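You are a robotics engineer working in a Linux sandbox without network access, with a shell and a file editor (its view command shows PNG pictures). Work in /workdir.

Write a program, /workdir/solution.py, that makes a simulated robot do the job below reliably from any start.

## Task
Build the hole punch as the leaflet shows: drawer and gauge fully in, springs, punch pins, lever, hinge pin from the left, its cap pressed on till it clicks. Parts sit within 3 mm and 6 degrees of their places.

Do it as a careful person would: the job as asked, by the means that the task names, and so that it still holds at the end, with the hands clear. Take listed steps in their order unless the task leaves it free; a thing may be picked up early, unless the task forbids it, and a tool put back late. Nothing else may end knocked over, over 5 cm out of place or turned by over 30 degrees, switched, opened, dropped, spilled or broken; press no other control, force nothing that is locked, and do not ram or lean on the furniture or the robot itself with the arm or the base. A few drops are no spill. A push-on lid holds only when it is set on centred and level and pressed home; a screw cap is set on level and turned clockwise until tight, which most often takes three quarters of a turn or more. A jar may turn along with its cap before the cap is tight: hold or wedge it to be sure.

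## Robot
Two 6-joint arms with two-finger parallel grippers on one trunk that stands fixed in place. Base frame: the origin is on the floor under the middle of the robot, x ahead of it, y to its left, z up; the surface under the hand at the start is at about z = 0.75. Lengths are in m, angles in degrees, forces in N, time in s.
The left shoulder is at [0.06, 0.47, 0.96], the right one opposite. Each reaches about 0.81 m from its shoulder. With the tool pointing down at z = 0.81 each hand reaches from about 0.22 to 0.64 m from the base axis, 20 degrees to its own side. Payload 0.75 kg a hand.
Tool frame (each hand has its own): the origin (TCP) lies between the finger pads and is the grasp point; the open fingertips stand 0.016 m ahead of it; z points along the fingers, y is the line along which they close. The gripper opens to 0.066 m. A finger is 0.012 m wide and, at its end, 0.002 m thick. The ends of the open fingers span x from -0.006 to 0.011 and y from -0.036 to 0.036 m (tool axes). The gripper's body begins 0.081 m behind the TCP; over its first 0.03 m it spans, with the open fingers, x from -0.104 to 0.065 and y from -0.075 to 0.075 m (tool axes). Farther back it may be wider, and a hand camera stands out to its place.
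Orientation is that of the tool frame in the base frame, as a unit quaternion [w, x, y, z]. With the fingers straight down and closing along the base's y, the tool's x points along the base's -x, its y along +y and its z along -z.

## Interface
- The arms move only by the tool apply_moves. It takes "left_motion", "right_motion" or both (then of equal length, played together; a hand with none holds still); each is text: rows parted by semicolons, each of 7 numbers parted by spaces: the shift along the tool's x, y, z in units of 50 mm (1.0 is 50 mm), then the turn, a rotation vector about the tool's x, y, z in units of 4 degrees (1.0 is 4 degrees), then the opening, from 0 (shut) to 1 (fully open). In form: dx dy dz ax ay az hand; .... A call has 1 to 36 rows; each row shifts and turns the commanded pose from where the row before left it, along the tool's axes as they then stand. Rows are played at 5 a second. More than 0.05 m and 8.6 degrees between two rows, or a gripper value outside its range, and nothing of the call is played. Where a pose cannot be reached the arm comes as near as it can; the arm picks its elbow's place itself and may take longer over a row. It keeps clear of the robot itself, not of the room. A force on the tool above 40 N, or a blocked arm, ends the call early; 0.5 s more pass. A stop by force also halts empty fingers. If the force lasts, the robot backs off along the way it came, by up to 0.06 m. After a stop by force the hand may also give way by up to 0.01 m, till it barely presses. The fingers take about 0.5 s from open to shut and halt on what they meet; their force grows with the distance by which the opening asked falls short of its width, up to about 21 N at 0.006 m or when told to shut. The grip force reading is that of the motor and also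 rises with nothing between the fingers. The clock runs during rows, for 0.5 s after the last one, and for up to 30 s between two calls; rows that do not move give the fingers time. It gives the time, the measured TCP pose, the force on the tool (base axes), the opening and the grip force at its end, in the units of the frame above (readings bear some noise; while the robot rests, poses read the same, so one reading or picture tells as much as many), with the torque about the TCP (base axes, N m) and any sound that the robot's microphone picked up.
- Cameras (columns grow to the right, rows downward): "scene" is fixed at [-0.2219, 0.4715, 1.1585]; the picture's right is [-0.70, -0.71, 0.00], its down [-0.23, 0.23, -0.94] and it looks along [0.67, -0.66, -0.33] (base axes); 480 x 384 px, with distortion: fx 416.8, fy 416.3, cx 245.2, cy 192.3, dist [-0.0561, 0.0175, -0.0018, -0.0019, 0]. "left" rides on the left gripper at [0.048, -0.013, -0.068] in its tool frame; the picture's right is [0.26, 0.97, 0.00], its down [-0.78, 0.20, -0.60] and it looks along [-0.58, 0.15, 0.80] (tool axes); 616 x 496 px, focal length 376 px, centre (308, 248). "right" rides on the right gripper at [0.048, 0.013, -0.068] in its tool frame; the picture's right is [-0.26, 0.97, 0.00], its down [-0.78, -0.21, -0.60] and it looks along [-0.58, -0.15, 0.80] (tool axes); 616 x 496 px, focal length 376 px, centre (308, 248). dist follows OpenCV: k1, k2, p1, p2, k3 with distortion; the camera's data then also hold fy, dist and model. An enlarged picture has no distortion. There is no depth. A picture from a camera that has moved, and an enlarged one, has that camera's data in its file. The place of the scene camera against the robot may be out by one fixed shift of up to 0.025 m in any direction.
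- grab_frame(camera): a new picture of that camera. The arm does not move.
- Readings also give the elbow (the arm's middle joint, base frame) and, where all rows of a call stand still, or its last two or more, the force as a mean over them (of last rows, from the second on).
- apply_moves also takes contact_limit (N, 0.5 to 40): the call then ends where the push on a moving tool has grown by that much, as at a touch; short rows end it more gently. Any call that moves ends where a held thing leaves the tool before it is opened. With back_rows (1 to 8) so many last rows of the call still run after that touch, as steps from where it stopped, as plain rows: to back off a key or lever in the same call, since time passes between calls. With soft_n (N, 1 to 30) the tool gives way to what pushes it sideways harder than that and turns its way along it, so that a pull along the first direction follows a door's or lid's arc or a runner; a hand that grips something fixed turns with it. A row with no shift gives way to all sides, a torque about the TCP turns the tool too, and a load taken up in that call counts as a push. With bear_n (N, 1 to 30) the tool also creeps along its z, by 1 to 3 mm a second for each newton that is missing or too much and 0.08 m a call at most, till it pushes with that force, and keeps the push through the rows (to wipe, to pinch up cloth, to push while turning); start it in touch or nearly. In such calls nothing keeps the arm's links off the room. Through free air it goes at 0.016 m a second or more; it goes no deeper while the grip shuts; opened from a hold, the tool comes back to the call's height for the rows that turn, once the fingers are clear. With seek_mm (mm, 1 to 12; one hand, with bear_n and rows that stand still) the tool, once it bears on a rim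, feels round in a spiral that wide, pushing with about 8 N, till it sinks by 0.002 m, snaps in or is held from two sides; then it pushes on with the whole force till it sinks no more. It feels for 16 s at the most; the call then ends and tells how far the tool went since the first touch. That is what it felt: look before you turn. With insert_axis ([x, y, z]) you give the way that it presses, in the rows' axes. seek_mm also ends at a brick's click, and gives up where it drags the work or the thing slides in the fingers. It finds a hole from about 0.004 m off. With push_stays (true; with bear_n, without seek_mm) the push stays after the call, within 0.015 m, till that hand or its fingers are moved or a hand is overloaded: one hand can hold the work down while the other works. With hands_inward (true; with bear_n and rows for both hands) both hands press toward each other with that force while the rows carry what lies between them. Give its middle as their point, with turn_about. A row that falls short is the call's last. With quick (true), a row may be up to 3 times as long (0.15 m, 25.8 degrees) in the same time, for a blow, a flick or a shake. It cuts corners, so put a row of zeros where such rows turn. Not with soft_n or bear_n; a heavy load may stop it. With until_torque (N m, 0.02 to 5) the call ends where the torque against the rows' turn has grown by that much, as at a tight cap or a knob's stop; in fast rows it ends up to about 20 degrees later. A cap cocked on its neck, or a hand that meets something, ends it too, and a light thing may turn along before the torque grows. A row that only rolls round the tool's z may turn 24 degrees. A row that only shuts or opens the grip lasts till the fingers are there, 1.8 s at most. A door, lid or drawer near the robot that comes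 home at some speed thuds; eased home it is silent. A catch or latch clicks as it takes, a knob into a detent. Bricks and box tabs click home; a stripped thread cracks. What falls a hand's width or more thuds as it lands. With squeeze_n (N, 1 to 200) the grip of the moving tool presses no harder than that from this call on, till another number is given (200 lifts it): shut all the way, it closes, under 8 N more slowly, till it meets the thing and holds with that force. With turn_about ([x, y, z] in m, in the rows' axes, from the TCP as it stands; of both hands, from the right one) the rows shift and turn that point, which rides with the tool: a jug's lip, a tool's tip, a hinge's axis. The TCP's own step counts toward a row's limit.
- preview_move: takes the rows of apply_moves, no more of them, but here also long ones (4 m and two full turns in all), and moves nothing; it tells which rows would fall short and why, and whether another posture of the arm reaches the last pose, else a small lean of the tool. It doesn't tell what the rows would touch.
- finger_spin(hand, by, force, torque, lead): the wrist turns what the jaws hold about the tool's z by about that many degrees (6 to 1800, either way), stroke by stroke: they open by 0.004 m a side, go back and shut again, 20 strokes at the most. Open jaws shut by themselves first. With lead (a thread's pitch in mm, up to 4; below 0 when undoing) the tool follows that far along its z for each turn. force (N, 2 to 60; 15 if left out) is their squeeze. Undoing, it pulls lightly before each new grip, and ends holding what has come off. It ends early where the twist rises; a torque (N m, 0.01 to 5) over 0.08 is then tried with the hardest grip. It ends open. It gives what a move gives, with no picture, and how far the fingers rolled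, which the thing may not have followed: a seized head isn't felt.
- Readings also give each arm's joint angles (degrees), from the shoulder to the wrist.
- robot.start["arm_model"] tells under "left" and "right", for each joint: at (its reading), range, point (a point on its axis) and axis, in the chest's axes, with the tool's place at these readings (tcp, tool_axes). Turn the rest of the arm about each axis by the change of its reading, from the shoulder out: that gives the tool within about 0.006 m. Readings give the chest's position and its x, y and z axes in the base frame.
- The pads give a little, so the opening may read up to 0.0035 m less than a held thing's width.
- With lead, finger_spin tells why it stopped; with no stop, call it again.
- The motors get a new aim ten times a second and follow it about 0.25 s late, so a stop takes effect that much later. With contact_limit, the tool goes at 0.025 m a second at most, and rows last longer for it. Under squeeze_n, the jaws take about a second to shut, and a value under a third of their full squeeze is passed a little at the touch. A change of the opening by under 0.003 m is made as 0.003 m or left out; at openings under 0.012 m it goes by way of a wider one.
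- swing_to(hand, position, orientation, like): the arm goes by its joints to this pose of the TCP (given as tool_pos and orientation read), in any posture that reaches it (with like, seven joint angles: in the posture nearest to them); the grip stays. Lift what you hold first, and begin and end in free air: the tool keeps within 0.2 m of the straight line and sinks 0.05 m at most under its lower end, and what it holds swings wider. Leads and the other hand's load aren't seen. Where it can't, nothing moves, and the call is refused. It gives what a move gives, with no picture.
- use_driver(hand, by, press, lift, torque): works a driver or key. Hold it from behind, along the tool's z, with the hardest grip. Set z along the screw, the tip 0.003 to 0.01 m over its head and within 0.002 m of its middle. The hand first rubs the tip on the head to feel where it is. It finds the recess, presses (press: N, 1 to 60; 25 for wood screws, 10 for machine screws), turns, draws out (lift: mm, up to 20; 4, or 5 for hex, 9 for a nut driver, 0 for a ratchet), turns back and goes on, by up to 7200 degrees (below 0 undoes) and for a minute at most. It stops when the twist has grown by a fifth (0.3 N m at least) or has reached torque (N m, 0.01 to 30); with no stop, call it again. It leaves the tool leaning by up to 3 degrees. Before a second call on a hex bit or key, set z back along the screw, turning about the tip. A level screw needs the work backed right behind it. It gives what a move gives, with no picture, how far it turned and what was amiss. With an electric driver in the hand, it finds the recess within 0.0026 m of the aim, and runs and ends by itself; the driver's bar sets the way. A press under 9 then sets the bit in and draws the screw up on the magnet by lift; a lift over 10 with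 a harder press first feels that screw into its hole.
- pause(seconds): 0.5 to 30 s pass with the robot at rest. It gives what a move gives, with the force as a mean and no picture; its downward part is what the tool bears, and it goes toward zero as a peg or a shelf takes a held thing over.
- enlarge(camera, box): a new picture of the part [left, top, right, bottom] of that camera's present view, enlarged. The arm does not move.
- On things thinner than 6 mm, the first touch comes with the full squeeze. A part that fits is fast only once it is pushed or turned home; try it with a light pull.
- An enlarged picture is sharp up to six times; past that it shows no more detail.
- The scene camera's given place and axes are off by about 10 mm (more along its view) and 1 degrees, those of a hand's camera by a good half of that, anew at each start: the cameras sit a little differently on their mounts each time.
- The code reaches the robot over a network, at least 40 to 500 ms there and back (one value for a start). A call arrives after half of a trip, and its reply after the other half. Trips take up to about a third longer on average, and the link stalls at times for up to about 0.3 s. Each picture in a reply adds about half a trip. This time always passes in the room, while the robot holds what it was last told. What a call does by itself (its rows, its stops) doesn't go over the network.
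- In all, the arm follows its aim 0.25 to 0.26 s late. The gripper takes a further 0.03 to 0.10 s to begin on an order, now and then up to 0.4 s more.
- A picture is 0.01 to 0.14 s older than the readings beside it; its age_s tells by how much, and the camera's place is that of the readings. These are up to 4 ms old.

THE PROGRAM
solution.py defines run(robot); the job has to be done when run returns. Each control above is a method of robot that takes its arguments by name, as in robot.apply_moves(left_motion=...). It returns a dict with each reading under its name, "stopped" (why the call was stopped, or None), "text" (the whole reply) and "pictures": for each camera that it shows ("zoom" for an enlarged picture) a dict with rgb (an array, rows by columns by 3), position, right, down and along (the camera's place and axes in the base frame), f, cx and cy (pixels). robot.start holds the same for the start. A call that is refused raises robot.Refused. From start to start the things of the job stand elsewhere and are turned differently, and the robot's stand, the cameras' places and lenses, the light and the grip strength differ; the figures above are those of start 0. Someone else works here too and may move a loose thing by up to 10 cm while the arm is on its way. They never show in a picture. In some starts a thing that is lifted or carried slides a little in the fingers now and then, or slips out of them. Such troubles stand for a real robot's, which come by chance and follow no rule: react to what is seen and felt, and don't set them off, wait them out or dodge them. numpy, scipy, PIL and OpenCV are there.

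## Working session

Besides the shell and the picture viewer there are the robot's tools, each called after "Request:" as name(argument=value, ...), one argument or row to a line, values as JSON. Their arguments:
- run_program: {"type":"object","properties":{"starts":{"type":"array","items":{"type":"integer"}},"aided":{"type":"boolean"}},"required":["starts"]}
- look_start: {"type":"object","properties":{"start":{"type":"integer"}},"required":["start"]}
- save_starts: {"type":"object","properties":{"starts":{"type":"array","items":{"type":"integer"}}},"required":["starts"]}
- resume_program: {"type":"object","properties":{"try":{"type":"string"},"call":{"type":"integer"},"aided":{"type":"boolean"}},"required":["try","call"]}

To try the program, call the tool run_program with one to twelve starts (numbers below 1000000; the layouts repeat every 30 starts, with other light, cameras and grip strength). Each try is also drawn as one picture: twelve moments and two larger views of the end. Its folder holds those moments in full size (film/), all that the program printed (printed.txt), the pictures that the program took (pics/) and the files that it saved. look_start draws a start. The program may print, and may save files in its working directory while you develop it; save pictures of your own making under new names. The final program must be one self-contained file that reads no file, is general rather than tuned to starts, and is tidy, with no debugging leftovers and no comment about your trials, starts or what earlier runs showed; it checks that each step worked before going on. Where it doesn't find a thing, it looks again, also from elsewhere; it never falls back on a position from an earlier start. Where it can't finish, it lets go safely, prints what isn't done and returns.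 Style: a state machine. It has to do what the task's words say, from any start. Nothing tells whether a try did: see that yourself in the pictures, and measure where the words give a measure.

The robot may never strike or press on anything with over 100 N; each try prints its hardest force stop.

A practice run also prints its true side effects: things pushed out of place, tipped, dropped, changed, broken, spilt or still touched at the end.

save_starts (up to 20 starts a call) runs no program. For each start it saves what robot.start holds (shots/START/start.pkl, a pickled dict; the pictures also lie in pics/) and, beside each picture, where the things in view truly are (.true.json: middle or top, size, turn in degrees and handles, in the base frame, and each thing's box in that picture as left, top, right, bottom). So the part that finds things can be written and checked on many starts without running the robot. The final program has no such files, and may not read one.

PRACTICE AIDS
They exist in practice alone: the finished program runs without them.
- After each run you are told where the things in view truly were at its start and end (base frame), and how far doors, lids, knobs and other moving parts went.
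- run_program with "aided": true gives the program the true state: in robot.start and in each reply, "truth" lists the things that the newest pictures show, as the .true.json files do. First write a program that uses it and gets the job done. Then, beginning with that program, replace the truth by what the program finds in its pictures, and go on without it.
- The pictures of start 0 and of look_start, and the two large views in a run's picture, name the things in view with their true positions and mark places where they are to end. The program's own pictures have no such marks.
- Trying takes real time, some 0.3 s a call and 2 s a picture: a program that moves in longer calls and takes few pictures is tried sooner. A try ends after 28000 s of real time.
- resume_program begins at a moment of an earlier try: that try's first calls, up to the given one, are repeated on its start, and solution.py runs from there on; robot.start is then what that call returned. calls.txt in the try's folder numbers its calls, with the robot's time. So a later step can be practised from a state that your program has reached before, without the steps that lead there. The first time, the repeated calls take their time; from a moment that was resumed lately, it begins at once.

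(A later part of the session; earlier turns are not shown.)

```bash
cd /workdir; cat src/l_handling.py
```

```text
# ---------------------------------------------------------------- taking parts and putting them down

def checked(reason):
    if reason:
        raise Trouble(f"the robot stopped: {reason}")


class Handler:
    """Looks at single parts, takes them and lets them go."""

    def __init__(self, scene, router):
        self.scene, self.belief, self.mover, self.router = scene, scene.belief, scene.mover, router
        self.plans, self.view = {}, None

    def inspect(self, hand, name, wide=True):
        """Looks at a part, whole and enlarged. Gives whether it was seen."""
        if wide:
            self.scene.look(hand, [name])
        self.view = self.scene.look(hand, [name], self.scene.showing(name))
        return self.view.fits[name].taken and self.view.fits[name].support > 0.5

    def examine(self, name):
        """Measures a part on the base, from better viewpoints if need be. Gives whether it was seen."""
        belief, way = self.belief, self.belief.world("base")[:3, :3] @ SEATS[name].way
        points = self.scene.showing(name)
        hands = sorted(self.scene.free_hands(), key=lambda hand: np.linalg.norm(belief.world(hand)[:3, 3] - points.mean(0)))
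        belief.loosen(name, spread(1.5, 3, pose(apply(inverse(belief.world(name)), points.mean(0)))))
        seen = any([self.inspect(hand, name) for hand in hands if self.scene.faces(hand, points)])
        for hand in hands:
            along = way @ belief.world(name)[:3, :3]
            if seen and along @ belief.doubt(name, "base")[:3, :3] @ along < (0.45 * MM) ** 2:
                break
            if other(hand) in hands:
                self.router.park(other(hand))
            if self.router.watch(hand, points, way, [belief.world(other(hand))], [name]):
                seen = self.inspect(hand, name) or seen
        return seen

    def _confirm(self, hand, name, wide):
        if not self.inspect(hand, name, wide):
            self.scene.forget(name)
            raise Trouble(f"the {name} is not where it was")

    def pick(self, name, plan):
        hand, belief, arm, kind = plan.hand, self.belief, self.scene.arms[plan.hand], SEATS[name].kind

        def grasp(height=0.0):
            return moved(belief.world(name) @ plan.pick_spin @ plan.hold, Z * height)

        wide_open = min(FULL_GAP, plan.opening + 0.03)
        roomy = self.scene.clearance(hand, grasp(0.018), wide_open) > 0.004
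        self.router.travel(hand, grasp(HOVER), wide_open if roomy else plan.opening)
        belief.loosen(name, lying_doubt(belief.world(name), 1, 1.5))
        self._confirm(hand, name, True)
        if kind.reversed is not None and self.scene.prefers(self.view, name, belief.world(name) @ kind.reversed):
            raise Trouble(f"the {name} lies the other way round")
        checked(self.mover.glide(hand, grasp(0.018)))
        self._confirm(hand, name, False)
        checked(self.mover.glide(hand, grasp(0.014), opening=plan.opening))
        checked(self.mover.glide(hand, grasp(), 0.15))
        checked(self.mover.settle(hand, grasp(), 1.5))
        checked(self.mover.set_opening(hand, plan.grip.width - 0.003, 6))
        checked(self.mover.set_opening(hand, 0))
        if not -0.0045 < arm.gap - plan.grip.width < 0.003:
            self.mover.set_opening(hand, plan.opening, 3)
            belief.loosen(name, lying_doubt(belief.world(name), 3, 5, 1, 3))
            raise Trouble(f"the fingers did not get the {name}")
        self._take_along(name, plan)
        checked(self.mover.glide(hand, moved(belief.world(hand), Z * 0.028), 0.15))
        self.inspect(hand, name, wide=False)
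        if self.has_dropped(hand):
            raise Trouble(f"the {name} did not come along")

    def _take_along(self, name, plan):
        """The fingers have centred and squared the part; it now rides with the hand."""
        belief, unspin = self.belief, lever_of(inverse(plan.pick_spin))
        local = inverse(belief.world(plan.hand)) @ belief.world(name) @ plan.pick_spin
        point = apply(local, plan.grip.point)
        local = moved(turned_about(local, point, turn_onto(local[:3, :3] @ plan.grip.closing, Y)), -Y * point[1])
        doubt = unspin @ belief.doubt(name, plan.hand) @ unspin.T
        belief.put(name, plan.hand, local, doubt + spread([0.5, 0.3, 0.4], [1, 1.5, 1], inverse(local) @ pose(Grip.PINCH)))
        self.plans[name] = plan

    def has_dropped(self, hand):
        name = self.scene.held_by(hand)
        return name is not None and self.scene.arms[hand].gap < max(self.plans[name].grip.width - 0.0045, 0.002)

    def let_go(self, name, parent):
        """Opens a little and lifts the hand clear."""
        plan = self.plans[name]
        self.belief.attach(name, parent)
        self.belief.loosen(name, spread(0.7, 1.5))
        self.mover.set_opening(plan.hand, plan.release, 5)
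        self.mover.glide(plan.hand, moved(self.belief.world(plan.hand), Z * 0.03), 0.15)

    def put_down(self, name, spot):
        plan = self.plans[name]

        def tool(height):
            return moved(spot, Z * height) @ plan.place_spin @ inverse(self.belief.local[name])

        self.router.travel(plan.hand, tool(0.025))
        self.inspect(plan.hand, name)
        checked(self.mover.glide(plan.hand, tool(0.001), 0.15, free=False))
        self.let_go(name, None)
        self.belief.put(name, None, spot, lying_doubt(spot, 3, 4, 0.5, 1))


# ---------------------------------------------------------------- fitting, pushing and pressing

class Guide:
    """Moves a hand along the way into a part's seat; point is what has to be in line, in the part's frame."""

    def __init__(self, handler, name, plan, point):
        self.handler, self.scene, self.belief, self.mover = handler, handler.scene, handler.belief, handler.mover
        self.name, self.seat, self.plan, self.hand, self.point = name, SEATS[name], plan, plan.hand, point
        self.arm = self.scene.arms[plan.hand]
        self.sideways = np.array([X, np.cross(self.seat.way, X)])

    def held(self):
        """The part's pose in the tool's frame."""
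        return inverse(self.plan.place_spin @ self.plan.hold)

    def tool(self, short, offset=(0, 0)):
        """The tool's pose that has the part so far short of its seat."""
        return self.belief.world("base") @ moved(self.seat.short(short), np.dot(offset, self.sideways)) @ inverse(self.held())

    def error(self):
        """How far the tool has the part short of its seat, and how far to the side of its way."""
        part = inverse(self.belief.world("base")) @ self.belief.world(self.hand) @ self.held()
        away = apply(part, self.point) - apply(self.seat.pose, self.point)
        return -away @ self.seat.way, self.sideways @ away

    def may_have_nudged(self, shift_mm):
        self.belief.loosen("base", lying_doubt(self.belief.world("base"), shift_mm, 0.75 * shift_mm, 0.01, 0.01))

    def slide_to(self, short, pace=0.1, free=False):
        checked(self.mover.glide(self.hand, self.tool(short), pace, free=free))
        self.may_have_nudged(0.7)

    def back_out(self, short):
        """Draws straight back to that distance, if the hand is on the way in."""
        along, aside = self.error()
        if along < short and np.linalg.norm(aside) < 0.02:
            self.mover.glide(self.hand, self.tool(short, aside), 0.2, free=False)


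class Fitting(Guide):
    """Leads a held part into its seat while the other hand's camera watches."""

    def __init__(self, handler, name):
        super().__init__(handler, name, handler.plans[name], SEATS[name].tip)
        self.start, self.watcher = self.seat.mouths[0] + STAND_OFF, None

    def held(self):
        return self.belief.local[self.name] @ inverse(self.plan.place_spin)

    def focus(self, place):
        """Some points on the leading end of the part, were the part at that place."""
        points = self.scene.shapes[self.name].feelers
        points = points[np.abs((points - self.point) @ self.seat.pose[:3, :3].T @ self.seat.way) < 0.02]
        points = points[np.abs(points - self.point)[:, 0] < 0.03]
        return apply(place, points[::len(points) // 30 + 1])

    def look(self, wide=False):
        """Measures part and base with the watching camera and the own one."""
        if self.handler.has_dropped(self.hand):
            raise Trouble(f"the {self.name} has left the fingers")
        views = []
        for hand in filter(None, (self.watcher, self.hand)):
            if wide:
                views.append(self.scene.look(hand, [self.name]))
            views.append(self.scene.look(hand, [self.name], self.focus(self.belief.world(self.name)), 0.024))
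        for name in ("base", self.name):
            fits = [view.fits[name] for view in views if view.fits[name].count > 60]
            if fits and max(fit.support for fit in fits) < 0.5:
                raise Trouble(f"the {name} is not as it should be")

    def approach(self):
        """Posts the watching camera and brings the part before its seat."""
        watcher, base = other(self.hand), self.belief.world("base")
        points = np.vstack([self.focus(base @ self.seat.short(short)) for short in (self.start, self.seat.mouths[0] + 0.002)])
        poses = [self.tool(self.start), self.tool(self.seat.let_go)]
        sight = points.mean(0) - (poses[0] @ self.belief.local[f"{self.hand} camera"])[:3, 3]
        if self.handler.router.watch(watcher, points, sight, poses, [self.name]):
            self.watcher = watcher
            fit = self.scene.look(watcher).fits["base"]
            if fit.count > 60 and not fit.taken:
                raise Trouble("the base is not where it was")
        self.handler.router.travel(self.hand, self.tool(self.start))
        self.belief.loosen(self.name, spread([0.5, 0.1, 0.5], [0.2, 1.5, 0.2], inverse(self.belief.local[self.name]) @ pose(Grip.PINCH)))
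        self.look(wide=True)

    def line_up(self, short):
        for _ in range(3):
            self.slide_to(short, free=short > self.seat.mouths[0])
            self.look()
            along, aside = self.error()
            if np.linalg.norm(aside) < 1.8 * MM and abs(along - short) < 2.5 * MM:
                break

    def peck(self, back, goal, offset):
        """Draws back to one distance from the seat and goes straight on to another."""
        shorts = [*np.linspace(self.error()[0], back, 3)[1:], back, *np.linspace(back, goal, 6)[1:]]
        path = self.belief.joints_for(self.hand, np.array([self.tool(short, offset) for short in shorts]))
        checked(self.mover.play({self.hand: self.arm.sliding_aims(path)[0]}))
        self.may_have_nudged(0.3)

    def pass_mouth(self, mouth):
        """Pecks at a hole, in a widening spiral, until the part is seen to have gone in."""
        back, goal = mouth + 0.0035, max(mouth - 0.0045, self.seat.let_go)
        for series in range(6):
            if series or self.error()[0] > back + 0.004:
                self.line_up(back + 0.0015)
            stray = np.zeros(2)
            for count in range(4 * series, 4 * series + 4):
                spot = 0.09 * MM * count * np.array([np.cos(2.4 * count), np.sin(2.4 * count)])
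                self.peck(back, goal, spot - stray)
                short, aside = self.error()
                if short < (mouth + goal) / 2:
                    break
                stray += 0.4 * np.clip(aside - spot, -4 * MM, 4 * MM)
            self.look()
            if self.error()[0] < (mouth + goal) / 2:
                return
        raise Trouble(f"the {self.name} does not go in")

    def lead_in(self):
        """Takes the part through each opening on its way, and on to where it can be let go."""
        for mouth in self.seat.mouths:
            self.pass_mouth(mouth)
        for beyond in (0, 0.001, 0.002):
            if self.error()[0] > self.seat.let_go + 0.0012:
                self.slide_to(self.seat.let_go - beyond)
                self.look()
        if self.error()[0] > self.seat.let_go + 0.004:
            raise Trouble(f"the {self.name} sticks")

    def withdraw(self):
        if self.scene.held_by(self.hand) == self.name and not self.handler.has_dropped(self.hand):
            self.back_out(self.start)


class Pushing(Guide):
    """Pushes a part along its way with the shut fingertips."""

    def __init__(self, handler, name, plan):
        super().__init__(handler, name, plan, plan.grip.point)
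        self.force = 0.0

    def come_behind(self):
        start = self.seat.misfit(self.belief.local[self.name], self.point)[0] + STAND_OFF
        self.handler.router.travel(self.hand, self.tool(start), 0.0)
        self.look()
        checked(self.mover.settle(self.hand, self.tool(start - 0.006), 1.5, Grip.NAIL))

    def look(self):
        fit = self.scene.look(self.hand).fits["base"]
        if fit.count > 60 and not fit.taken:
            raise Trouble("the base is not where it was")

    def note_part(self):
        """The part has gone along with the fingertips."""
        spin = pose(rotation=self.seat.spin_of(self.belief.local[self.name]))
        place = self.seat.short(max(self.error()[0], 0)) @ spin
        self.belief.put(self.name, "base", place, spread(0.3 + 1.2 * np.abs(self.seat.way), 0.5, pose(rotation=place[:3, :3].T)))

    def push_home(self, beyond):
        """Pushes in stages, as long as the base stays put, and leans on at the end as if to go beyond."""
        self.come_behind()
        base = self.belief.world("base")
        for short in (*np.arange(self.error()[0] - 0.035, 0.008, -0.03), -beyond):
            self.slide_to(short, 0.15)
            self.note_part()
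            self.look()
            if size_of(difference(base, self.belief.world("base")))[0] > 6:
                break
        self.note_part()

    def aims_toward(self, force):
        """Aims that keep the fingertips in line and raise their push to so many newtons."""
        tool = self.tool(self.error()[0])
        joints = self.belief.joints_for(self.hand, tool)
        way = tool[:3, :3].T @ self.belief.world("base")[:3, :3] @ self.seat.way
        lead = (lever_of(pose(-Grip.NAIL)) @ joint_twists(joints))[:3].T @ way / STIFFNESS
        goal = self.arm.resting_aim(joints) + lead * force
        rows = 3 + int(abs(force - self.force) / 3)
        self.force = force
        return np.vstack([np.linspace(self.arm.aim, goal, rows + 1)[1:], goal, goal])

    def feel_give(self):
        """Under load the hand is not where the motors have it; its camera tells where it is."""
        self.belief.loosen(self.hand, spread(1.2, 0.4))
        self.may_have_nudged(0.5)
        self.look()

    def withdraw(self):
        self.back_out(self.error()[0] + STAND_OFF)


def squeeze(mover, sides):
    """Lets two hands push toward each other, harder step by step, until it clicks. Gives whether it did."""
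    def push(force):
        checked(mover.play({side.hand: side.aims_toward(force) for side in sides}))

    try:
        for force in np.arange(2, 31, 2):
            push(force)
            if mover.clicked:
                break
            for side in sides:
                side.feel_give()
            if mover.clicked or any(np.linalg.norm(side.error()[1]) > 0.004 or np.linalg.norm(side.arm.force) > 33 for side in sides):
                break
    finally:
        push(0)
    return mover.clicked
```

```bash
cd /workdir; cat src/m_job.py z_debug.py; cat o.sh show.py p1.py p4.py ed.py
```

```text
# ---------------------------------------------------------------- the job

TWINS = {"left spring": "right spring", "left pin": "right pin"}
SURVEYS = {"right": (RIGHT_SIDE, ("hinge pin", "cap", "drawer", "right pin", "left pin")),
           "left": (LEFT_SIDE, ("lever", "gauge", "right spring", "left spring"))}
MOST_SETBACKS = 8


class Job:
    """The state machine. Each state is a method that does one step and gives the name of the next state.

    survey -> choose -> locate | relay | set_down -> choose
                     -> pick -> insert -> check -> push | press -> check -> choose ... -> finish
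    Any trouble leads to recover, and too much of it to give_up.
    """

    def __init__(self, robot):
        self.scene = Scene(robot)
        self.belief, self.mover = self.scene.belief, self.scene.mover
        self.router, self.planner = Router(self.scene), Planner(self.scene)
        self.finder, self.handler = Finder(self.scene, self.router), Handler(self.scene, self.router)
        self.state, self.name, self.plan = "survey", None, None
        self.done, self.guides = set(), []
        self.setbacks, self.pushes = collections.Counter(), collections.Counter()
        self.surveyed = self.reviewed = False

    def run(self):
        while self.state != "end":
            self.step()
        missing = [name for name in SEATS if name not in self.done]
        print("Not done: " + ", ".join(missing) if missing else "The hole punch is built.")

    def step(self):
        try:
            self.state = getattr(self, self.state)()
        except (Trouble, self.scene.robot.Refused, np.linalg.LinAlgError) as trouble:
            print(f"Trouble in {self.state}: {trouble}")
            self.state = {"give_up": "finish", "finish": "end"}.get(self.state, "recover")

    def load(self):
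        return self.scene.held_by("left") or self.scene.held_by("right")

    def survey(self):
        """Finds how the cameras sit, and where the board and the parts are."""
        for hand in HANDS:
            self.mover.anchor(hand)
        for hand in HANDS:
            self.router.park(hand)
        for hand, (region, names) in SURVEYS.items():
            self.finder.calibrate(hand)
            views = self.finder.survey(region)
            for name in names:
                if name not in self.scene.shapes and not self.finder.find(name, SEATS[name].kind, views, region):
                    views = self.finder.survey(region, 2, views, 0)
                    self.finder.find(name, SEATS[name].kind, views, region)
            self.router.park(hand)
        self.surveyed = True
        return "choose"

    def choose(self):
        """Takes up the first step of the leaflet that is not done, and decides how to go about it."""
        if len(self.done) == len(SEATS) and not self.reviewed:
            self.done, self.reviewed = self.done - {"drawer", "gauge"}, True
        self.name = name = next((name for name in SEATS if name not in self.done), None)
        if name is None:
            return "finish"
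        if name in self.scene.shapes and self.belief.parent[name] == "base":
            return "check"
        if self.load():
            return "insert" if self.load() == name else "set_down"
        if name not in self.scene.shapes:
            return "locate"
        twin = TWINS.get(name, "")
        if twin in self.scene.shapes and self.belief.parent[twin] is None and self.belief.world(twin)[1, 3] > self.belief.world(name)[1, 3]:
            self.scene.swap(name, twin)
        self.plan = next(iter(self.planner.to_seat(name, self.belief.world(name))), None)
        return "pick" if self.plan else "relay"

    def locate(self):
        self.finder.find_again(self.name, SEATS[self.name].kind)
        return "choose"

    def relay(self):
        """Lays the part down where, and how, a hand can take it to its seat."""
        found = self.planner.stopover(self.name)
        if found is None:
            self.scene.forget(self.name)
            raise Trouble(f"there is no way to take the {self.name}")
        spot, self.plan = found
        self.handler.pick(self.name, self.plan)
        self.handler.put_down(self.name, spot)
        return "choose"

    def set_down(self):
        name = self.load()
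        self.handler.put_down(name, self.planner.resting_spot(name, self.handler.plans[name]))
        return "choose"

    def pick(self):
        self.handler.pick(self.name, self.plan)
        return "insert"

    def insert(self):
        fitting = Fitting(self.handler, self.name)
        self.guides = [fitting]
        fitting.approach()
        if self.name == "cap":
            self.hang_cap(fitting)
        else:
            fitting.lead_in()
        self.handler.let_go(self.name, "base")
        return "check"

    def hang_cap(self, fitting):
        """Slips the cap on the hinge pin, which the other hand keeps from sliding out."""
        self.mover.clicked, fitting.watcher = False, None
        backing = self.pushing("hinge pin", [other(fitting.hand)])
        backing.push_home(0.003)
        fitting.lead_in()
        backing.look()
        if backing.error()[0] > 0.003:
            backing.note_part()
            raise Trouble("the cap has pushed the hinge pin out")

    def pushing(self, name, hands=HANDS):
        plan = self.planner.to_push(name, hands)
        if plan is None:
            raise Trouble(f"there is no way to push the {name}")
        self.guides.append(Pushing(self.handler, name, plan))
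        return self.guides[-1]

    def check(self):
        """Looks at the part on the base and tells what is still to do with it."""
        name, seat = self.name, SEATS[self.name]
        self.guides = []
        if not self.handler.examine(name):
            self.belief.put(name, "base", seat.pose, spread(1, 2))
            if not self.handler.examine(name):
                self.scene.forget(name)
                raise Trouble(f"the {name} is not on the base")
        short, aside, tilt = seat.misfit(self.belief.local[name], seat.mark)
        if -0.004 < short < seat.slack and aside < 0.003 and tilt < 6 and (name != "cap" or self.mover.clicked):
            self.done.add(name)
            return "choose"
        if seat.push and short < seat.mouths[-1] - 0.002 and aside < 0.007 and tilt < 20:
            return "set_down" if self.load() else "press" if name == "cap" else "push"
        self.belief.attach(name, None)
        raise Trouble(f"the {name} sits wrongly")

    def push(self):
        self.pushes[self.name] += 1
        if self.pushes[self.name] > 4:
            raise Trouble(f"the {self.name} does not go home")
        pushing = self.pushing(self.name)
        pushing.push_home(0.001 + 0.004 * self.pushes[self.name])
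        pushing.withdraw()
        return "check"

    def press(self):
        """Presses the cap on against the hinge pin's head."""
        sides = [self.pushing("hinge pin", ["left"]), self.pushing("cap", ["right"])]
        for side in sides:
            side.push_home(0.001)
        had_clicked, self.mover.clicked = self.mover.clicked, False
        clicked = squeeze(self.mover, sides)
        self.mover.clicked = clicked or had_clicked
        for side in reversed(sides):
            side.note_part()
            side.withdraw()
        if not clicked:
            raise Trouble("the cap has not clicked")
        return "check"

    def clear_away(self):
        """Backs the hands out of the work, notes what they have dropped and parks the empty ones."""
        guides, self.guides = self.guides, []
        for guide in guides:
            guide.withdraw()
        for hand in HANDS:
            name = self.scene.held_by(hand)
            if self.handler.has_dropped(hand):
                self.belief.attach(name, "base")
                short, aside, _ = SEATS[name].misfit(self.belief.local[name], SEATS[name].tip)
                if short > SEATS[name].mouths[0] + 0.02 or aside > 0.005:
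                    self.scene.forget(name)
            self.router.lift(hand)
        for hand in self.scene.free_hands():
            self.router.park(hand)

    def recover(self):
        """Takes stock after trouble. Every other time the part is laid down and taken afresh."""
        self.setbacks[self.name] += 1
        if self.setbacks[self.name] > MOST_SETBACKS:
            return "give_up"
        if not self.surveyed:
            return "survey"
        if self.guides:
            self.done -= set(SEATS[self.name].rests_on)
        self.clear_away()
        self.finder.confirm_base()
        return "set_down" if self.load() and self.setbacks[self.name] % 2 == 0 else "choose"

    def give_up(self):
        self.clear_away()
        if self.load():
            self.set_down()
        return "finish"

    def finish(self):
        for hand in HANDS:
            if self.scene.held_by(hand):
                self.handler.let_go(self.scene.held_by(hand), None)
            self.router.lift(hand)
            self.router.park(hand)
        return "end"


def run(robot):
    Job(robot).run()


import pickle,time,os,copy,traceback,io,base64,zlib
np.set_printoptions(precision=2,suppress=True,linewidth=220)
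U=np.r_[[1000]*3,[57.3]*3];DBG=dict(n=0,calls=0,t0=time.process_time(),k=0);RESUME=None;LIMIT=3
def say(*a):
    print(f"[{DBG['calls']}]",*a,file=open('out.txt','a'))
def track(M,r,*a,**k):
    for h in a[0]:
        A=M.arms[h];q=A.aim-sag_and_friction(A.joints)[0];T=forward(A.joints);d=difference(forward(q),T)
        print(DBG['calls'],h[0],len(a[0][h]),(A.joints/DEG).round().astype(int),'res',(A.joints-q)/DEG,'mm',(T[:3,3]-forward(q)[:3,3])*1000,'F',A.force,file=open('track.txt','a'))
def _wrap(cls,name,after):
    f=getattr(cls,name)
    def g(self,*a,**k):
        r=f(self,*a,**k);after(self,r,*a,**k);return r
    setattr(cls,name,g)
class _Counting:
    def __init__(s,r): s.r=r;s.start=r.start;s.Refused=r.Refused
    def __getattr__(s,n):
        def call(**k):
            try: o=getattr(s.r,n)(**k)
            except s.r.Refused as e: say('REFUSED',n,str(e)[:200]);raise
            DBG['calls']+=1;DBG['t']=o.get('time_s',DBG.get('t'))
            if o.get('stopped'): say('STOPPED',o['stopped'])
            for line in o['text'].split('\n') if n not in('enlarge','grab_frame') else []:
                if line.strip() and not line.startswith(('left_','right_','chest','time_s','left joints','right joints')): say('TEXT',line[:300])
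            return o
        return call
def _looked(S,v,hand,*a,**k):
    DBG['n']+=1
    d=dict(jpg=cv2.imencode('.jpg',v.rgb[:,:,::-1],[1,96])[1],f=v.f,centre=v.centre,camera=v.camera,hand=hand,things={n:S.belief.world(n) for n in S.shapes},fits=list(v.fits),
           tools={h:(S.belief.world(h),S.arms[h].gap+0.002*(S.held_by(h) is not None)) for h in HANDS})
    pickle.dump(d,open(f"L{DBG['n']:03d}.pkl",'wb'))
    say(f"L{DBG['n']}",hand,f"z{v.f/376:.1f}",' '.join(f"{n or 'board'}:{f.support:.2f}/{f.count}{'' if f.taken else '!'}{f.note}" for n,f in v.fits.items() if f.count))
_wrap(Scene,'look',_looked);_wrap(Mover,'play',track)
_measure=Scene.measure
def measure(S,v,n):
    c=v.hand+' camera';r0=inverse(S.belief.world(c))@S.belief.world(n);f=_measure(S,v,n);r1=inverse(S.belief.world(c))@S.belief.world(n)
    m=S.shapes[n].middle if n else apply(inverse(r0),[0,0,0.15]);f.note=f"({np.linalg.norm(apply(r1,m)-apply(r0,m))*1000:.1f},{size_of(difference(r0,r1))[1]:.1f}d)";return f
Scene.measure=measure
def fmtp(M): return f"{M[:3,3]*1000} {turn_vector(M[:3,:3])/DEG}"
_wrap(Finder,'find',lambda F,r,n,*a:say('find',n,r and fmtp(F.belief.world(n)),f"cpu {time.process_time()-DBG['t0']:.0f}"))
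_wrap(Scene,'find_fingers',lambda S,r,h:say('fingers',h,r,difference(S.arms[h].mount,S.belief.local[h+' camera'])*U))
_wrap(Scene,'find_board',lambda S,r,h:say('board',h,r))
_wrap(Planner,'stopover',lambda P,r,n,*a:say('stopover',n,r and (fmtp(r[0]),r[1].hand,r[1].lean)))
_wrap(Handler,'pick',lambda H,r,n,p:say('picked',n,p.hand,p.lean,'gap',round(H.scene.arms[p.hand].gap*1000,1),'slip',difference(inverse(p.hold),H.belief.local[n])*U))
_wrap(Router,'watch',lambda R,r,h,*a:say('watch',h,r,R.belief.world(h+' camera')[:3,3]*1000))
def _fit(tag):
    def f(F,r,*a,**k):
        al,si=F.error();ex=()
        if tag=='look':
            ex=('base',F.belief.world('base')[:2,3]*1000,round(yaw_of(F.belief.world('base')[:3,0]),1))
            if isinstance(F,Pushing): ex+=('play',difference(np.eye(4),F.belief.local[F.hand])*U)
        say('  ',type(F).__name__[0],F.hand[0],tag,*((round(a[tag=='peck']*1000,1),) if tag!='look' else ()),f'short {al*1000:.1f} aside',np.round(si*1000,1),'rot',np.round(difference(F.tool(al),F.belief.world(F.hand))[3:]*57.3,1),'F',F.scene.arms[F.hand].force,*ex)
    return f
for n in('look','peck'): _wrap(Fitting,n,_fit(n))
_wrap(Guide,'slide_to',_fit('slide'));_wrap(Pushing,'look',_fit('look'))
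_wrap(Pushing,'aims_toward',lambda F,r,f:say('   force',F.hand,f))
def _checked(J,r):
    s=SEATS[J.name];say('check',J.name,r,np.array(s.misfit(J.belief.local[J.name],s.mark))*[1000,1000,1],fmtp(inverse(s.pose)@J.belief.local[J.name]),'base',fmtp(J.belief.world('base')))
_wrap(Job,'check',_checked)
_wrap(Handler,'examine',lambda H,r,n:say('examine',n,r,np.array(SEATS[n].misfit(H.belief.local[n],SEATS[n].mark))*[1000,1000,1]))
_wrap(Pushing,'push_home',lambda F,r,b:say('pushed',F.name,F.hand,F.plan.lean,round(F.error()[0]*1000,1),'base',fmtp(F.belief.world('base'))))
_print=print
def print(*a,**k):
    if 'file' not in k: say('PRINT',*a)
    _print(*a,**k)
def _statics():
    d={}
    for k,v in list(globals().items()):
        if isinstance(v,(type,Shape,Kind)) and not k.startswith('_'): d[k]=v
    for k,s in SEATS.items():
        d['seat',k]=s;d['shape',k]=s.kind.shape
        for i,g in enumerate(s.kind.grips+[s.push]):
            if g: d['grip',k,i]=g
    return d
def dump_job(job):
    ids={id(v):k for k,v in _statics().items()};ids[id(job.scene.robot)]='robot'
    for v in job.scene.lenses.values(): v.rgb=v.smooth=None;v.hands=[]
    job.handler.view=None
    class P(pickle.Pickler):
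        def persistent_id(s,o): return ids.get(id(o))
    b=io.BytesIO();P(b).dump((job,{k:DBG[k] for k in('n','calls','k')}));return b.getvalue()
def load_job(data,robot):
    d=_statics();d['robot']=robot
    class P(pickle.Unpickler):
        def persistent_load(s,k): return d[k]
    job,dbg=P(io.BytesIO(data)).load();DBG.update(dbg);return job
_step=Job.step
def step(J):
    if sum(J.setbacks.values())>LIMIT or time.process_time()-DBG['t0']>900: J.state='end';say('DEV STOP');return
    DBG['k']+=1;open(f"S{DBG['k']:02d}.pkl",'wb').write(dump_job(J))
    say(f"==== S{DBG['k']:02d}",J.state,J.name,J.plan and (J.plan.hand,J.plan.lean),f"cpu {time.process_time()-DBG['t0']:.0f} t {DBG.get('t')}");_step(J)
Job.step=step
def run(robot):
    robot=_Counting(robot)
    try:
        J=load_job(zlib.decompress(base64.b64decode(RESUME)),robot) if RESUME else Job(robot)
        if RESUME:
            DBG['k']-=1
            if 'left_tool_pos' in robot.start:
                J.mover.take(robot.start)
                for A in J.mover.arms.values():
                    if A.gap>A.opening+0.004 and not J.scene.held_by(A.hand) or A.gap<A.opening-0.004: A.opening=A.gap
            for h in HANDS: J.mover.anchor(h)
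        go(J)
    except Exception: say(traceback.format_exc());print(traceback.format_exc()[-300:])
def go(J): J.run();say('END',f"cpu {time.process_time()-DBG['t0']:.0f} t {DBG.get('t')}")
#!/bin/bash
# o.sh RUN [L]: short log
if [ -z "$2" ]; then cut -c1-175 /workdir/runs/$1/out.txt | sed 's/ sd \[.*//' | grep -v "^\[[0-9]*\] L"; else cut -c1-175 /workdir/runs/$1/out.txt | sed 's/ sd \[.*//'; fi
exec(open('/workdir/looks.py').read())
I=[int(a) for a in sys.argv[2].split(',')]
sheet([drawn(get_look(sys.argv[1],i)) for i in I],int(sys.argv[3]) if len(sys.argv)>3 else 3,tags=I,scale=float(sys.argv[4]) if len(sys.argv)>4 else 0.85)
exec(open('/workdir/dev.py').read());exec(open('/workdir/z_debug.py').read())
def say(*a): pass
class R0:
    Refused=Exception
def job_of(run,k): return load_job(open(f'/workdir/runs/{run}/S{k:02d}.pkl','rb').read(),R0())
if __name__=='__main__':
    J=job_of('019_start0',2);B=J.belief;P=J.planner;S=J.scene
    for n,seat in SEATS.items():
        t=time.time();pl=P.to_seat(n,seat,B.world(n));print(n,[(p.hand,p.lean,round(float(p.cost))) for p in pl[:4]],round(time.time()-t,1))
        if not pl:
            r=P.stopover(n,seat,B.world(n));print('  stop',r and (fmtp(r[0]),r[1].hand,r[1].lean),round(time.time()-t,1))
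        B.put(n,'base',seat.pose,spread(1,1))
        if seat.push:
            p=P.to_push(n,seat,seat.let_go);print('  push',p and (p.hand,p.lean,p.cost))
            for lean in (30,50,70):
              if n in('cap','hinge pin'):
                T=B.world('base')@seat.pose@seat.push.tool(lean);q=B.joints_for(p.hand,T);Jt=(lever_of(pose(-Grip.NAIL))@joint_twists(q))[:3];Jw=T[:3,:3]@Jt
                print('    ',lean,q/DEG,'lead deg@25N',Jw.T@seat.way*25/STIFFNESS/DEG,'C mm/N',Jw@(Jw.T@seat.way/STIFFNESS)*1000)
exec(open('/workdir/p1.py').read().split("if __name__")[0])
def layout(k):
    T={}
    for f in glob.glob(f'/workdir/shots/{k}/pics/*.true.json'):
        for t in json.load(open(f))['things']:
            if not any(np.allclose(t['centre'],u['centre']) for u in T.setdefault(t['name'],[])): T[t['name']].append(t)
    J=job_of('034_start0',2);B=J.belief;c=np.r_[T['punch base'][0]['centre'][:2],0.762]
    B.local['stand']=moved(B.local['stand'],np.array([0.375,-0.05,0.762])-c)
    for n,kind in SEATS.items(): J.scene.shapes[n]=kind.kind.shape
    J.scene.shapes['base']=BASE
    def put(n,t,yaw):
        k=SEATS[n].kind;m=pose(rotation=turn(Z*yaw*DEG))@k.rests[0];p=np.array(t['centre'])-c
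        B.local[n]=moved(m,(p-apply(m,k.shape.middle))*(X+Y))
    for t in T.get('chip drawer',[])[:1]: put('drawer',t,t['yaw']+180)
    for t in T.get('paper gauge',[])[:1]: put('gauge',t,t['yaw'])
    for nm,tn in(('spring','return spring'),('pin','punch pin')):
        for side,t in zip(('left','right'),sorted(T.get(tn,[]),key=lambda t:-t['centre'][1])): put(f'{side} {nm}',t,0)
    for n,tn in(('lever','punch lever'),('hinge pin','hinge pin'),('cap','pin cap')):
        if tn not in T: continue
        off=np.array(T[tn][0]['centre'])-c-apply(B.local[n],SEATS[n].kind.shape.middle)
        if np.linalg.norm(off[:2])>0.004: print('   moved',n,off,T[tn][0])
    return J,c
if __name__=='__main__':
  for k in map(int,sys.argv[1:]):
    J,c=layout(k);B=J.belief;P=J.planner;out=[];t=time.time()
    for n,seat in SEATS.items():
        pl=P.to_seat(n,B.world(n))
        s=n[0]+n.split()[-1][:2]+':'
        if not pl:
            r=P.stopover(n)
            s+='(NONE)' if r is None else f'(via {r[1].hand[0]}{r[1].lean} {r[1].cost:.0f})'
            if r: B.local[n]=r[0];pl=P.to_seat(n,B.world(n))
        if pl: s+=f'{pl[0].hand[0]}{pl[0].lean} {pl[0].cost:.0f}'
        B.put(n,'base',seat.short(seat.let_go),spread(1,1))
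        if seat.push:
            p=P.to_push(n,HANDS);s+=' P'+(f'{p.hand[0]}{p.lean} {p.cost:.0f}' if p else 'NONE')
        B.put(n,'base',seat.pose,spread(1,1));out.append(s)
    print(k,c[:2],' | '.join(out),f'{time.time()-t:.0f}s',flush=True)
import glob
def rep(a,b,n=1):
    hits=[f for f in sorted(glob.glob('/workdir/src/*.py'))+['/workdir/z_debug.py'] if a in open(f).read()]
    assert len(hits)==1,(hits,a)
    s=open(hits[0]).read();assert s.count(a)==n,(s.count(a),a);open(hits[0],'w').write(s.replace(a,b))
def repspan(a,z,b):
    "replace from the start of a up to (not including) z"
    hits=[f for f in sorted(glob.glob('/workdir/src/*.py')) if a in open(f).read()]
    assert len(hits)==1,(hits,a)
    s=open(hits[0]).read();assert s.count(a)==1,a;i=s.index(a);j=s.index(z,i+len(a)) if z else len(s);open(hits[0],'w').write(s[:i]+b+s[j:])
```

```bash
cd /workdir; ./o.sh 036_start18 L | sed -n '/S08/,/S13/p' | cut -c1-150 | head -90
```

```text
[97] ==== S08 choose drawer ('right', 20) cpu 75 t 230.3
[97] ==== S09 pick gauge ('left', 20) cpu 75 t 230.3
[99] L37 left z1.0 board:0.73/367(1.3,0.1d) base:0.75/309(0.4,0.1d) gauge:0.97/77(1.8,0.5d)
[100] L38 left z1.0 board:0.74/376(0.5,0.1d) base:0.73/317(0.4,0.0d) gauge:0.96/80(0.4,0.2d)
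[102] L39 left z1.0 board:0.75/350(0.7,0.1d) base:0.72/318(0.3,0.1d) gauge:0.87/98(0.5,0.3d)
[108] L40 left z1.0 board:0.69/233(0.4,0.1d) gauge:0.87/109(2.4,3.2d)
[108] picked gauge left 20 gap 10.1 slip [ 1.19 -0.11 -5.17 -0.39 -3.16  0.08]
[108] ==== S10 insert gauge ('left', 20) cpu 76 t 250.8
[109] watch right True [-254.6    41.64   76.99]
[110] L41 right z1.0 board:0.73/490(1.4,0.4d) base:0.75/298(0.3,0.0d)
[112] L42 right z1.0 board:0.71/490(0.2,0.0d) base:0.73/302(0.1,0.0d) gauge:0.63/109(1.9,3.0d)
[113] L43 right z4.8 board:0.82/290(0.2,0.1d) base:0.76/213(0.1,0.0d) gauge:0.78/184(3.0,1.0d)
[114] L44 left z1.0 board:0.77/121(2.2,0.3d) base:0.68/105(0.3,0.1d) gauge:0.92/97(0.4,1.5d)
[115] L45 left z2.0 board:0.51/6!(0.0,0.0d) base:0.68/78(0.2,0.1d) gauge:0.86/105(0.2,0.1d)
[115]    F l look short 113.0 aside [0.6 2.1] rot [ 0.8 -3.   0.4] F [ 1.1 -1.9 -1.3] base [0.39 0.01] -0.1
[116]    F l slide 105.0 short 105.8 aside [-0.6 -0.1] rot [-0.   0.2 -0. ] F [-0.7  1.6 -0.6]
[117] L46 right z4.8 board:0.86/221(0.1,0.0d) base:0.76/249(0.2,0.0d) gauge:0.76/187(1.2,0.1d)
[118] L47 left z2.0 board:0.65/43(0.4,0.1d) base:0.74/72(0.4,0.1d) gauge:0.83/106(0.1,0.1d)
[118]    F l look short 105.5 aside [0.2 0.1] rot [-0.2  0.2 -0.2] F [-0.7  1.6 -0.6] base [0.72 0.18] -0.1
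[119]    F l peck 95.5 short 95.9 aside [ 0.4 -1.2] rot [-0.  -0.  -0.2] F [-7.4  7.7  2.4]
[120] L48 right z4.8 board:0.88/213(0.1,0.0d) base:0.76/321(0.1,0.1d) gauge:0.68/131(0.4,0.1d)
[121] L49 left z2.0 board:0.81/111(0.7,0.0d) base:0.71/66(0.1,0.0d) gauge:0.88/75(0.1,0.0d)
[121]    F l look short 96.1 aside [-0.2 -0.8] rot [-0.   0.1 -0. ] F [-7.4  7.7  2.4] base [0.51 0.19] -0.0
[122]    F l slide 77.0 short 79.8 aside [-0.1 -0.6] rot [0.  0.2 0. ] F [-5.7  4.1 -1.4]
[123] L50 right z4.7 board:0.84/163(0.1,0.0d) base:0.74/425(0.1,0.0d) gauge:0.50/58(0.3,0.1d)
[124] L51 left z2.0 board:0.89/68(0.2,0.0d) base:0.62/63(0.2,0.1d) gauge:0.93/47(0.1,0.1d)
[124]    F l look short 79.7 aside [-0.5 -1.1] rot [0.  0.3 0. ] F [-5.7  4.1 -1.4] base [0.46 0.22] 0.0
[125]    F l slide 76.0 short 77.0 aside [ 0.6 -1.1] rot [-0.2  0.  -0.3] F [ 1.4 -0.3 -2. ]
[126] L52 right z4.7 board:0.85/147(0.1,0.0d) base:0.73/420(0.1,0.0d) gauge:0.47/47(0.2,0.0d)
[127] L53 left z2.0 board:0.88/64(0.1,0.0d) base:0.70/74(0.2,0.1d) gauge:0.95/44(0.1,0.1d)
[127]    F l look short 77.0 aside [ 0.8 -0.7] rot [-0.2  0.1 -0.4] F [ 1.4 -0.3 -2. ] base [0.33 0.19] 0.0
[129] ==== S11 check gauge ('left', 20) cpu 79 t 283.8
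[130] L54 right z1.0 board:0.74/490(0.2,0.0d) base:0.74/302(0.1,0.0d) gauge:0.84/114(2.5,3.0d)
[131] L55 right z3.2 board:0.88/403(0.1,0.0d) base:0.79/109(0.0,0.0d) gauge:0.68/377(2.6,1.4d)
[131] examine gauge True [76.84  6.45  4.46]
[131] check gauge push [76.84  6.45  4.46] [-76.68  -4.27  -3.37] [ 1.44 -1.68  3.87] base [0.32 0.21 0.32] [0.03 0.01 0.02]
[131] ==== S12 push gauge ('left', 20) cpu 80 t 283.8
[133] L56 left z1.0 board:0.98/51(0.5,0.1d)
[133]    P l look short 89.4 aside [ 0.8 -0.3] rot [-0.3  0.2  0.1] F [-0.5  0.3 -1. ] base [0.32 0.21] 0.0 play [-0.24 -0.09 -0.15 -0.03 -0.06  0.04]
[135]    P l slide 47.2 short 48.5 aside [0.5 0.5] rot [-0.1  0.2  0.2] F [-2.4  1.4 -0.8]
[136] L57 left z1.0 board:0.86/113(0.6,0.1d)
[136]    P l look short 48.8 aside [-0.3  0.1] rot [-0.1  0.2  0.2] F [-2.4  1.4 -0.8] base [0.32 0.21] 0.0 play [ 0.08 -0.43 -0.12 -0.03 -0.08  0.1 ]
[137]    P l slide 17.2 short 18.3 aside [-0.3 -0.2] rot [0.  0.1 0.2] F [-5.2  2.9  0.3]
[138] L58 left z1.0 board:0.82/249(0.3,0.0d) base:0.83/69(0.4,0.0d)
[138]    P l look short 18.3 aside [-0.1 -0.1] rot [0.  0.1 0.2] F [-5.2  2.9  0.3] base [0.   0.12] 0.0 play [ 0.3  -0.4   0.1   0.   -0.1   0.08]
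[139]    P l slide -5.0 short 0.6 aside [ 3.7 -2.7] rot [-0.2  0.5 -0.6] F [-1.3  3.8 -2.9]
[140] L59 left z1.0 board:0.83/280(0.5,0.1d) base:0.84/142(0.1,0.0d)
[140]    P l look short 0.4 aside [ 3.9 -2.5] rot [-0.2  0.5 -0.7] F [-1.3  3.8 -2.9] base [-0.06  0.02] 0.0 play [-0.09 -0.39  0.19 -0.02 -0.11  0.08
[140] pushed gauge left 32 0.4 base [-0.06  0.02  0.32] [0.03 0.   0.01]
[141] ==== S13 check gauge ('left', 20) cpu 80 t 301.6
```

```bash
cd /workdir; grep -h "watch\|====" runs/036_start18/out.txt | cut -c1-110 | grep -B1 watch | grep -v "^--"; echo; grep -h "watch" runs/036_start0/out.txt runs/036_start5/out.txt runs/036_start23/out.txt | cut -c1-80
```

```text
[51] ==== S04 insert drawer ('right', 20) cpu 68 t 140.8
[52] watch left True [-139.94   26.1   275.02]
[73] ==== S05 check drawer ('right', 20) cpu 72 t 186.7
[74] watch right True [  -3.19 -201.91  181.65]
[78] watch left True [-90.86 -47.38 142.88]
[92] ==== S07 check drawer ('right', 20) cpu 74 t 226.4
[95] watch right True [  21.8  -149.42  185.9 ]
[108] ==== S10 insert gauge ('left', 20) cpu 76 t 250.8
[109] watch right True [-254.6    41.64   76.99]
[156] ==== S16 insert left spring ('left', 20) cpu 83 t 323.1
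[156] watch right True [-253.72   41.42   79.86]
[207] ==== S20 insert right spring ('left', 20) cpu 90 t 395.8
[208] watch right True [  99.24 -242.59  216.41]
[223] ==== S21 check right spring ('left', 20) cpu 93 t 428.3
[226] watch left True [-109.86   56.91  164.69]
[242] ==== S24 insert left pin ('right', 36) cpu 95 t 458.8
[243] watch left True [ 46.72 205.86 155.09]
[270] ==== S25 check left pin ('right', 36) cpu 99 t 498.9
[273] watch right True [ -87.22 -104.23  146.72]
[286] ==== S28 insert right pin ('right', -52) cpu 101 t 523.7
[287] watch left True [ 72.56 107.83 183.98]
[313] ==== S29 check right pin ('right', -52) cpu 104 t 570.4
[316] watch right True [  -6.24 -209.36  146.03]
[329] ==== S32 insert lever ('left', 12) cpu 106 t 596.2
[330] watch right True [  77.79 -220.01  163.76]
[386] ==== S38 insert hinge pin ('left', 20) cpu 118 t 700.9
[387] watch right True [   9.42 -149.59  307.13]
[414] ==== S39 check hinge pin ('left', 20) cpu 121 t 744.1
[417] watch left True [ 65.58  53.25 268.22]
[430] ==== S42 insert cap ('right', 20) cpu 122 t 769.6
[431] watch left True [ 23.64 138.16 231.34]
[453] ==== S43 check cap ('right', 20) cpu 125 t 806.7
[459] watch right True [ -25.07 -132.53  239.26]
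[493] ==== S45 check cap ('right', 20) cpu 130 t 859.7
[499] watch right True [ 40.67 -88.72 269.4 ]
[503] ==== S49 check gauge ('right', 20) cpu 132 t 874.5
[506] watch right True [-19.03  -1.32 199.09]

[52] watch left True [-138.95   24.7   273.67]
[80] watch right True [  19.97 -209.27  182.54]
[97] watch right True [  12.51 -147.95  185.06]
[102] watch left True [ 13.96 -45.81 200.18]
[166] watch right False [-279.56  101.81   91.37]
[183] watch left True [-34.99 201.5  188.31]
[187] watch right True [-106.12   37.35  169.67]
[205] watch left True [  5.59 139.97 192.44]
[209] watch right True [-115.43   67.03  190.43]
[224] watch right True [-246.23   62.36  131.07]
[255] watch right True [  97.   -228.45  160.39]
[273] watch left True [-81.67  86.35 164.03]
[289] watch left True [100.68 240.75 132.94]
[334] watch left True [-10.64 185.24 135.55]
[374] watch right True [ 132.32 -203.25  161.11]
[433] watch right True [  10.29 -109.44  338.16]
[464] watch left True [ 68.54  34.81 267.96]
[478] watch left True [ 12.5  133.69 233.26]
[505] watch right True [ -11.93 -125.98  248.38]
[542] watch right True [ 98.23 -74.39 264.06]
[549] watch right True [ 18.14  75.99 207.05]
[54] watch left True [-171.8    63.83  238.3 ]
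[83] watch left True [-126.69  107.35  236.56]
[104] watch right True [  -1.94 -205.48  183.82]
[121] watch right True [  30.86 -144.99  187.85]
[125] watch left True [-115.59   37.31  176.64]
[140] watch right False [-268.01   93.52  100.88]
[160] watch left True [-50.09 200.9  186.  ]
[164] watch right True [-88.71  61.87 187.72]
[181] watch left True [-10.26 146.82 195.29]
[185] watch right True [-76.37  49.25 205.24]
[202] watch left True [ 98.82 245.14 286.7 ]
[221] watch right True [-146.02   96.79  136.49]
[225] watch left True [-52.13 197.35 131.6 ]
[229] watch left True [-52.09 195.6  132.12]
[233] watch right True [-78.23 -89.9  163.6 ]
[54] watch left True [-168.11   37.86  175.47]
[75] watch right True [  -2.86 -205.13  182.15]
[79] watch left True [-69.41 -27.06 197.91]
[96] watch right True [  12.81 -150.5   184.36]
[100] watch left True [-93.07 -61.74 166.78]
[114] watch right True [-294.73  106.35   95.12]
[122] watch right False [-295.83  107.96   96.38]
```

```bash
cd /workdir; grep -h "picked" runs/03[3-6]*/out.txt | sort -k3,4 -s | cut -c1-120 | awk '{$1="";print}' | sort | head -90
```

```text
 picked cap right 20 gap 11.4 slip [ 0.18 -0.01 1.17 -0.29 -0.18 -0.17]
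 picked cap right 20 gap 11.5 slip [ 0.41 -0.02 0.5 -0.23 0.03 0. ]
 picked drawer right 12 gap 29.7 slip [ 0.21 -0.55 0.67 -0.96 0.19 0.36]
 picked drawer right 12 gap 29.9 slip [ 0.41 -0.25 0.64 -0.37 0.08 0.08]
 picked drawer right 12 gap 29.9 slip [-0.35 -0.06 0.12 -0.04 0.54 -0.06]
 picked drawer right 20 gap 29.6 slip [-0.9 -0.23 0.17 0.37 0.34 0.14]
 picked drawer right 20 gap 29.7 slip [-0.56 0.09 -0.89 0.34 -0.35 0.04]
 picked drawer right 20 gap 29.7 slip [-1.12 0.12 0.21 0.85 0.19 0.07]
 picked drawer right 20 gap 29.8 slip [-0.84 0.27 -0.09 0.51 -0.21 -0.2 ]
 picked gauge left 12 gap 10.0 slip [ 1.34 0.44 -0.81 -0.29 -0.53 0.11]
 picked gauge left 20 gap 10.1 slip [ 1.19 -0.11 -5.17 -0.39 -3.16 0.08]
 picked gauge left 20 gap 10.2 slip [ 0.72 0.46 -1.91 0.06 -0.01 -0.17]
 picked gauge left 20 gap 9.9 slip [ 0.8 0.72 -2.33 -0.12 -1.55 -0.53]
 picked hinge pin left 20 gap 11.0 slip [-1.53 0.01 -0.62 -0.13 0.22 -0.11]
 picked hinge pin left 20 gap 11.1 slip [-0.37 0.03 -0.58 -0.08 0.39 -0.12]
 picked hinge pin right 0 gap 3.6 slip [ 0.47 -0.18 0.68 0.37 0.71 0.11]
 picked hinge pin right 20 gap 11.1 slip [-0.15 0.03 -0.35 -0.58 -0.16 0.64]
 picked left pin right 20 gap 12.6 slip [-0.37 -0.08 -0.49 0.17 -2.66 -0.68]
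 picked left pin right 36 gap 12.7 slip [-0. 0. -0.88 -0.15 -1.42 0.49]
 picked left spring left 20 gap 11.4 slip [ 1.85 0.53 -0.62 1.1 -0.08 -0.21]
 picked left spring left 20 gap 11.8 slip [-0.04 -0.68 -0.55 -1.33 -1.46 -0.48]
 picked left spring right 28 gap 11.9 slip [ 4.73 -0.16 -0.69 0.05 4.13 0.14]
 picked lever left 12 gap 49.4 slip [ 1.43 -0.02 -0.41 0.04 -0.32 -0.15]
 picked lever left 28 gap 49.5 slip [-1.34 -0.04 -0.04 0.12 -0.36 -0.16]
 picked right pin right -52 gap 12.7 slip [-0.57 -0.07 -0.24 -0.29 -0.35 -0.32]
 picked right pin right 20 gap 12.9 slip [ 0.49 -0.02 -0.45 -0. -1.43 -0.31]
 picked right spring left 20 gap 11.5 slip [ 0.49 0.2 -0.34 0.94 -1.88 -0.58]
 picked right spring left 28 gap 12.0 slip [ 0.47 0.18 -0.25 0.31 -1.02 0.13]
```

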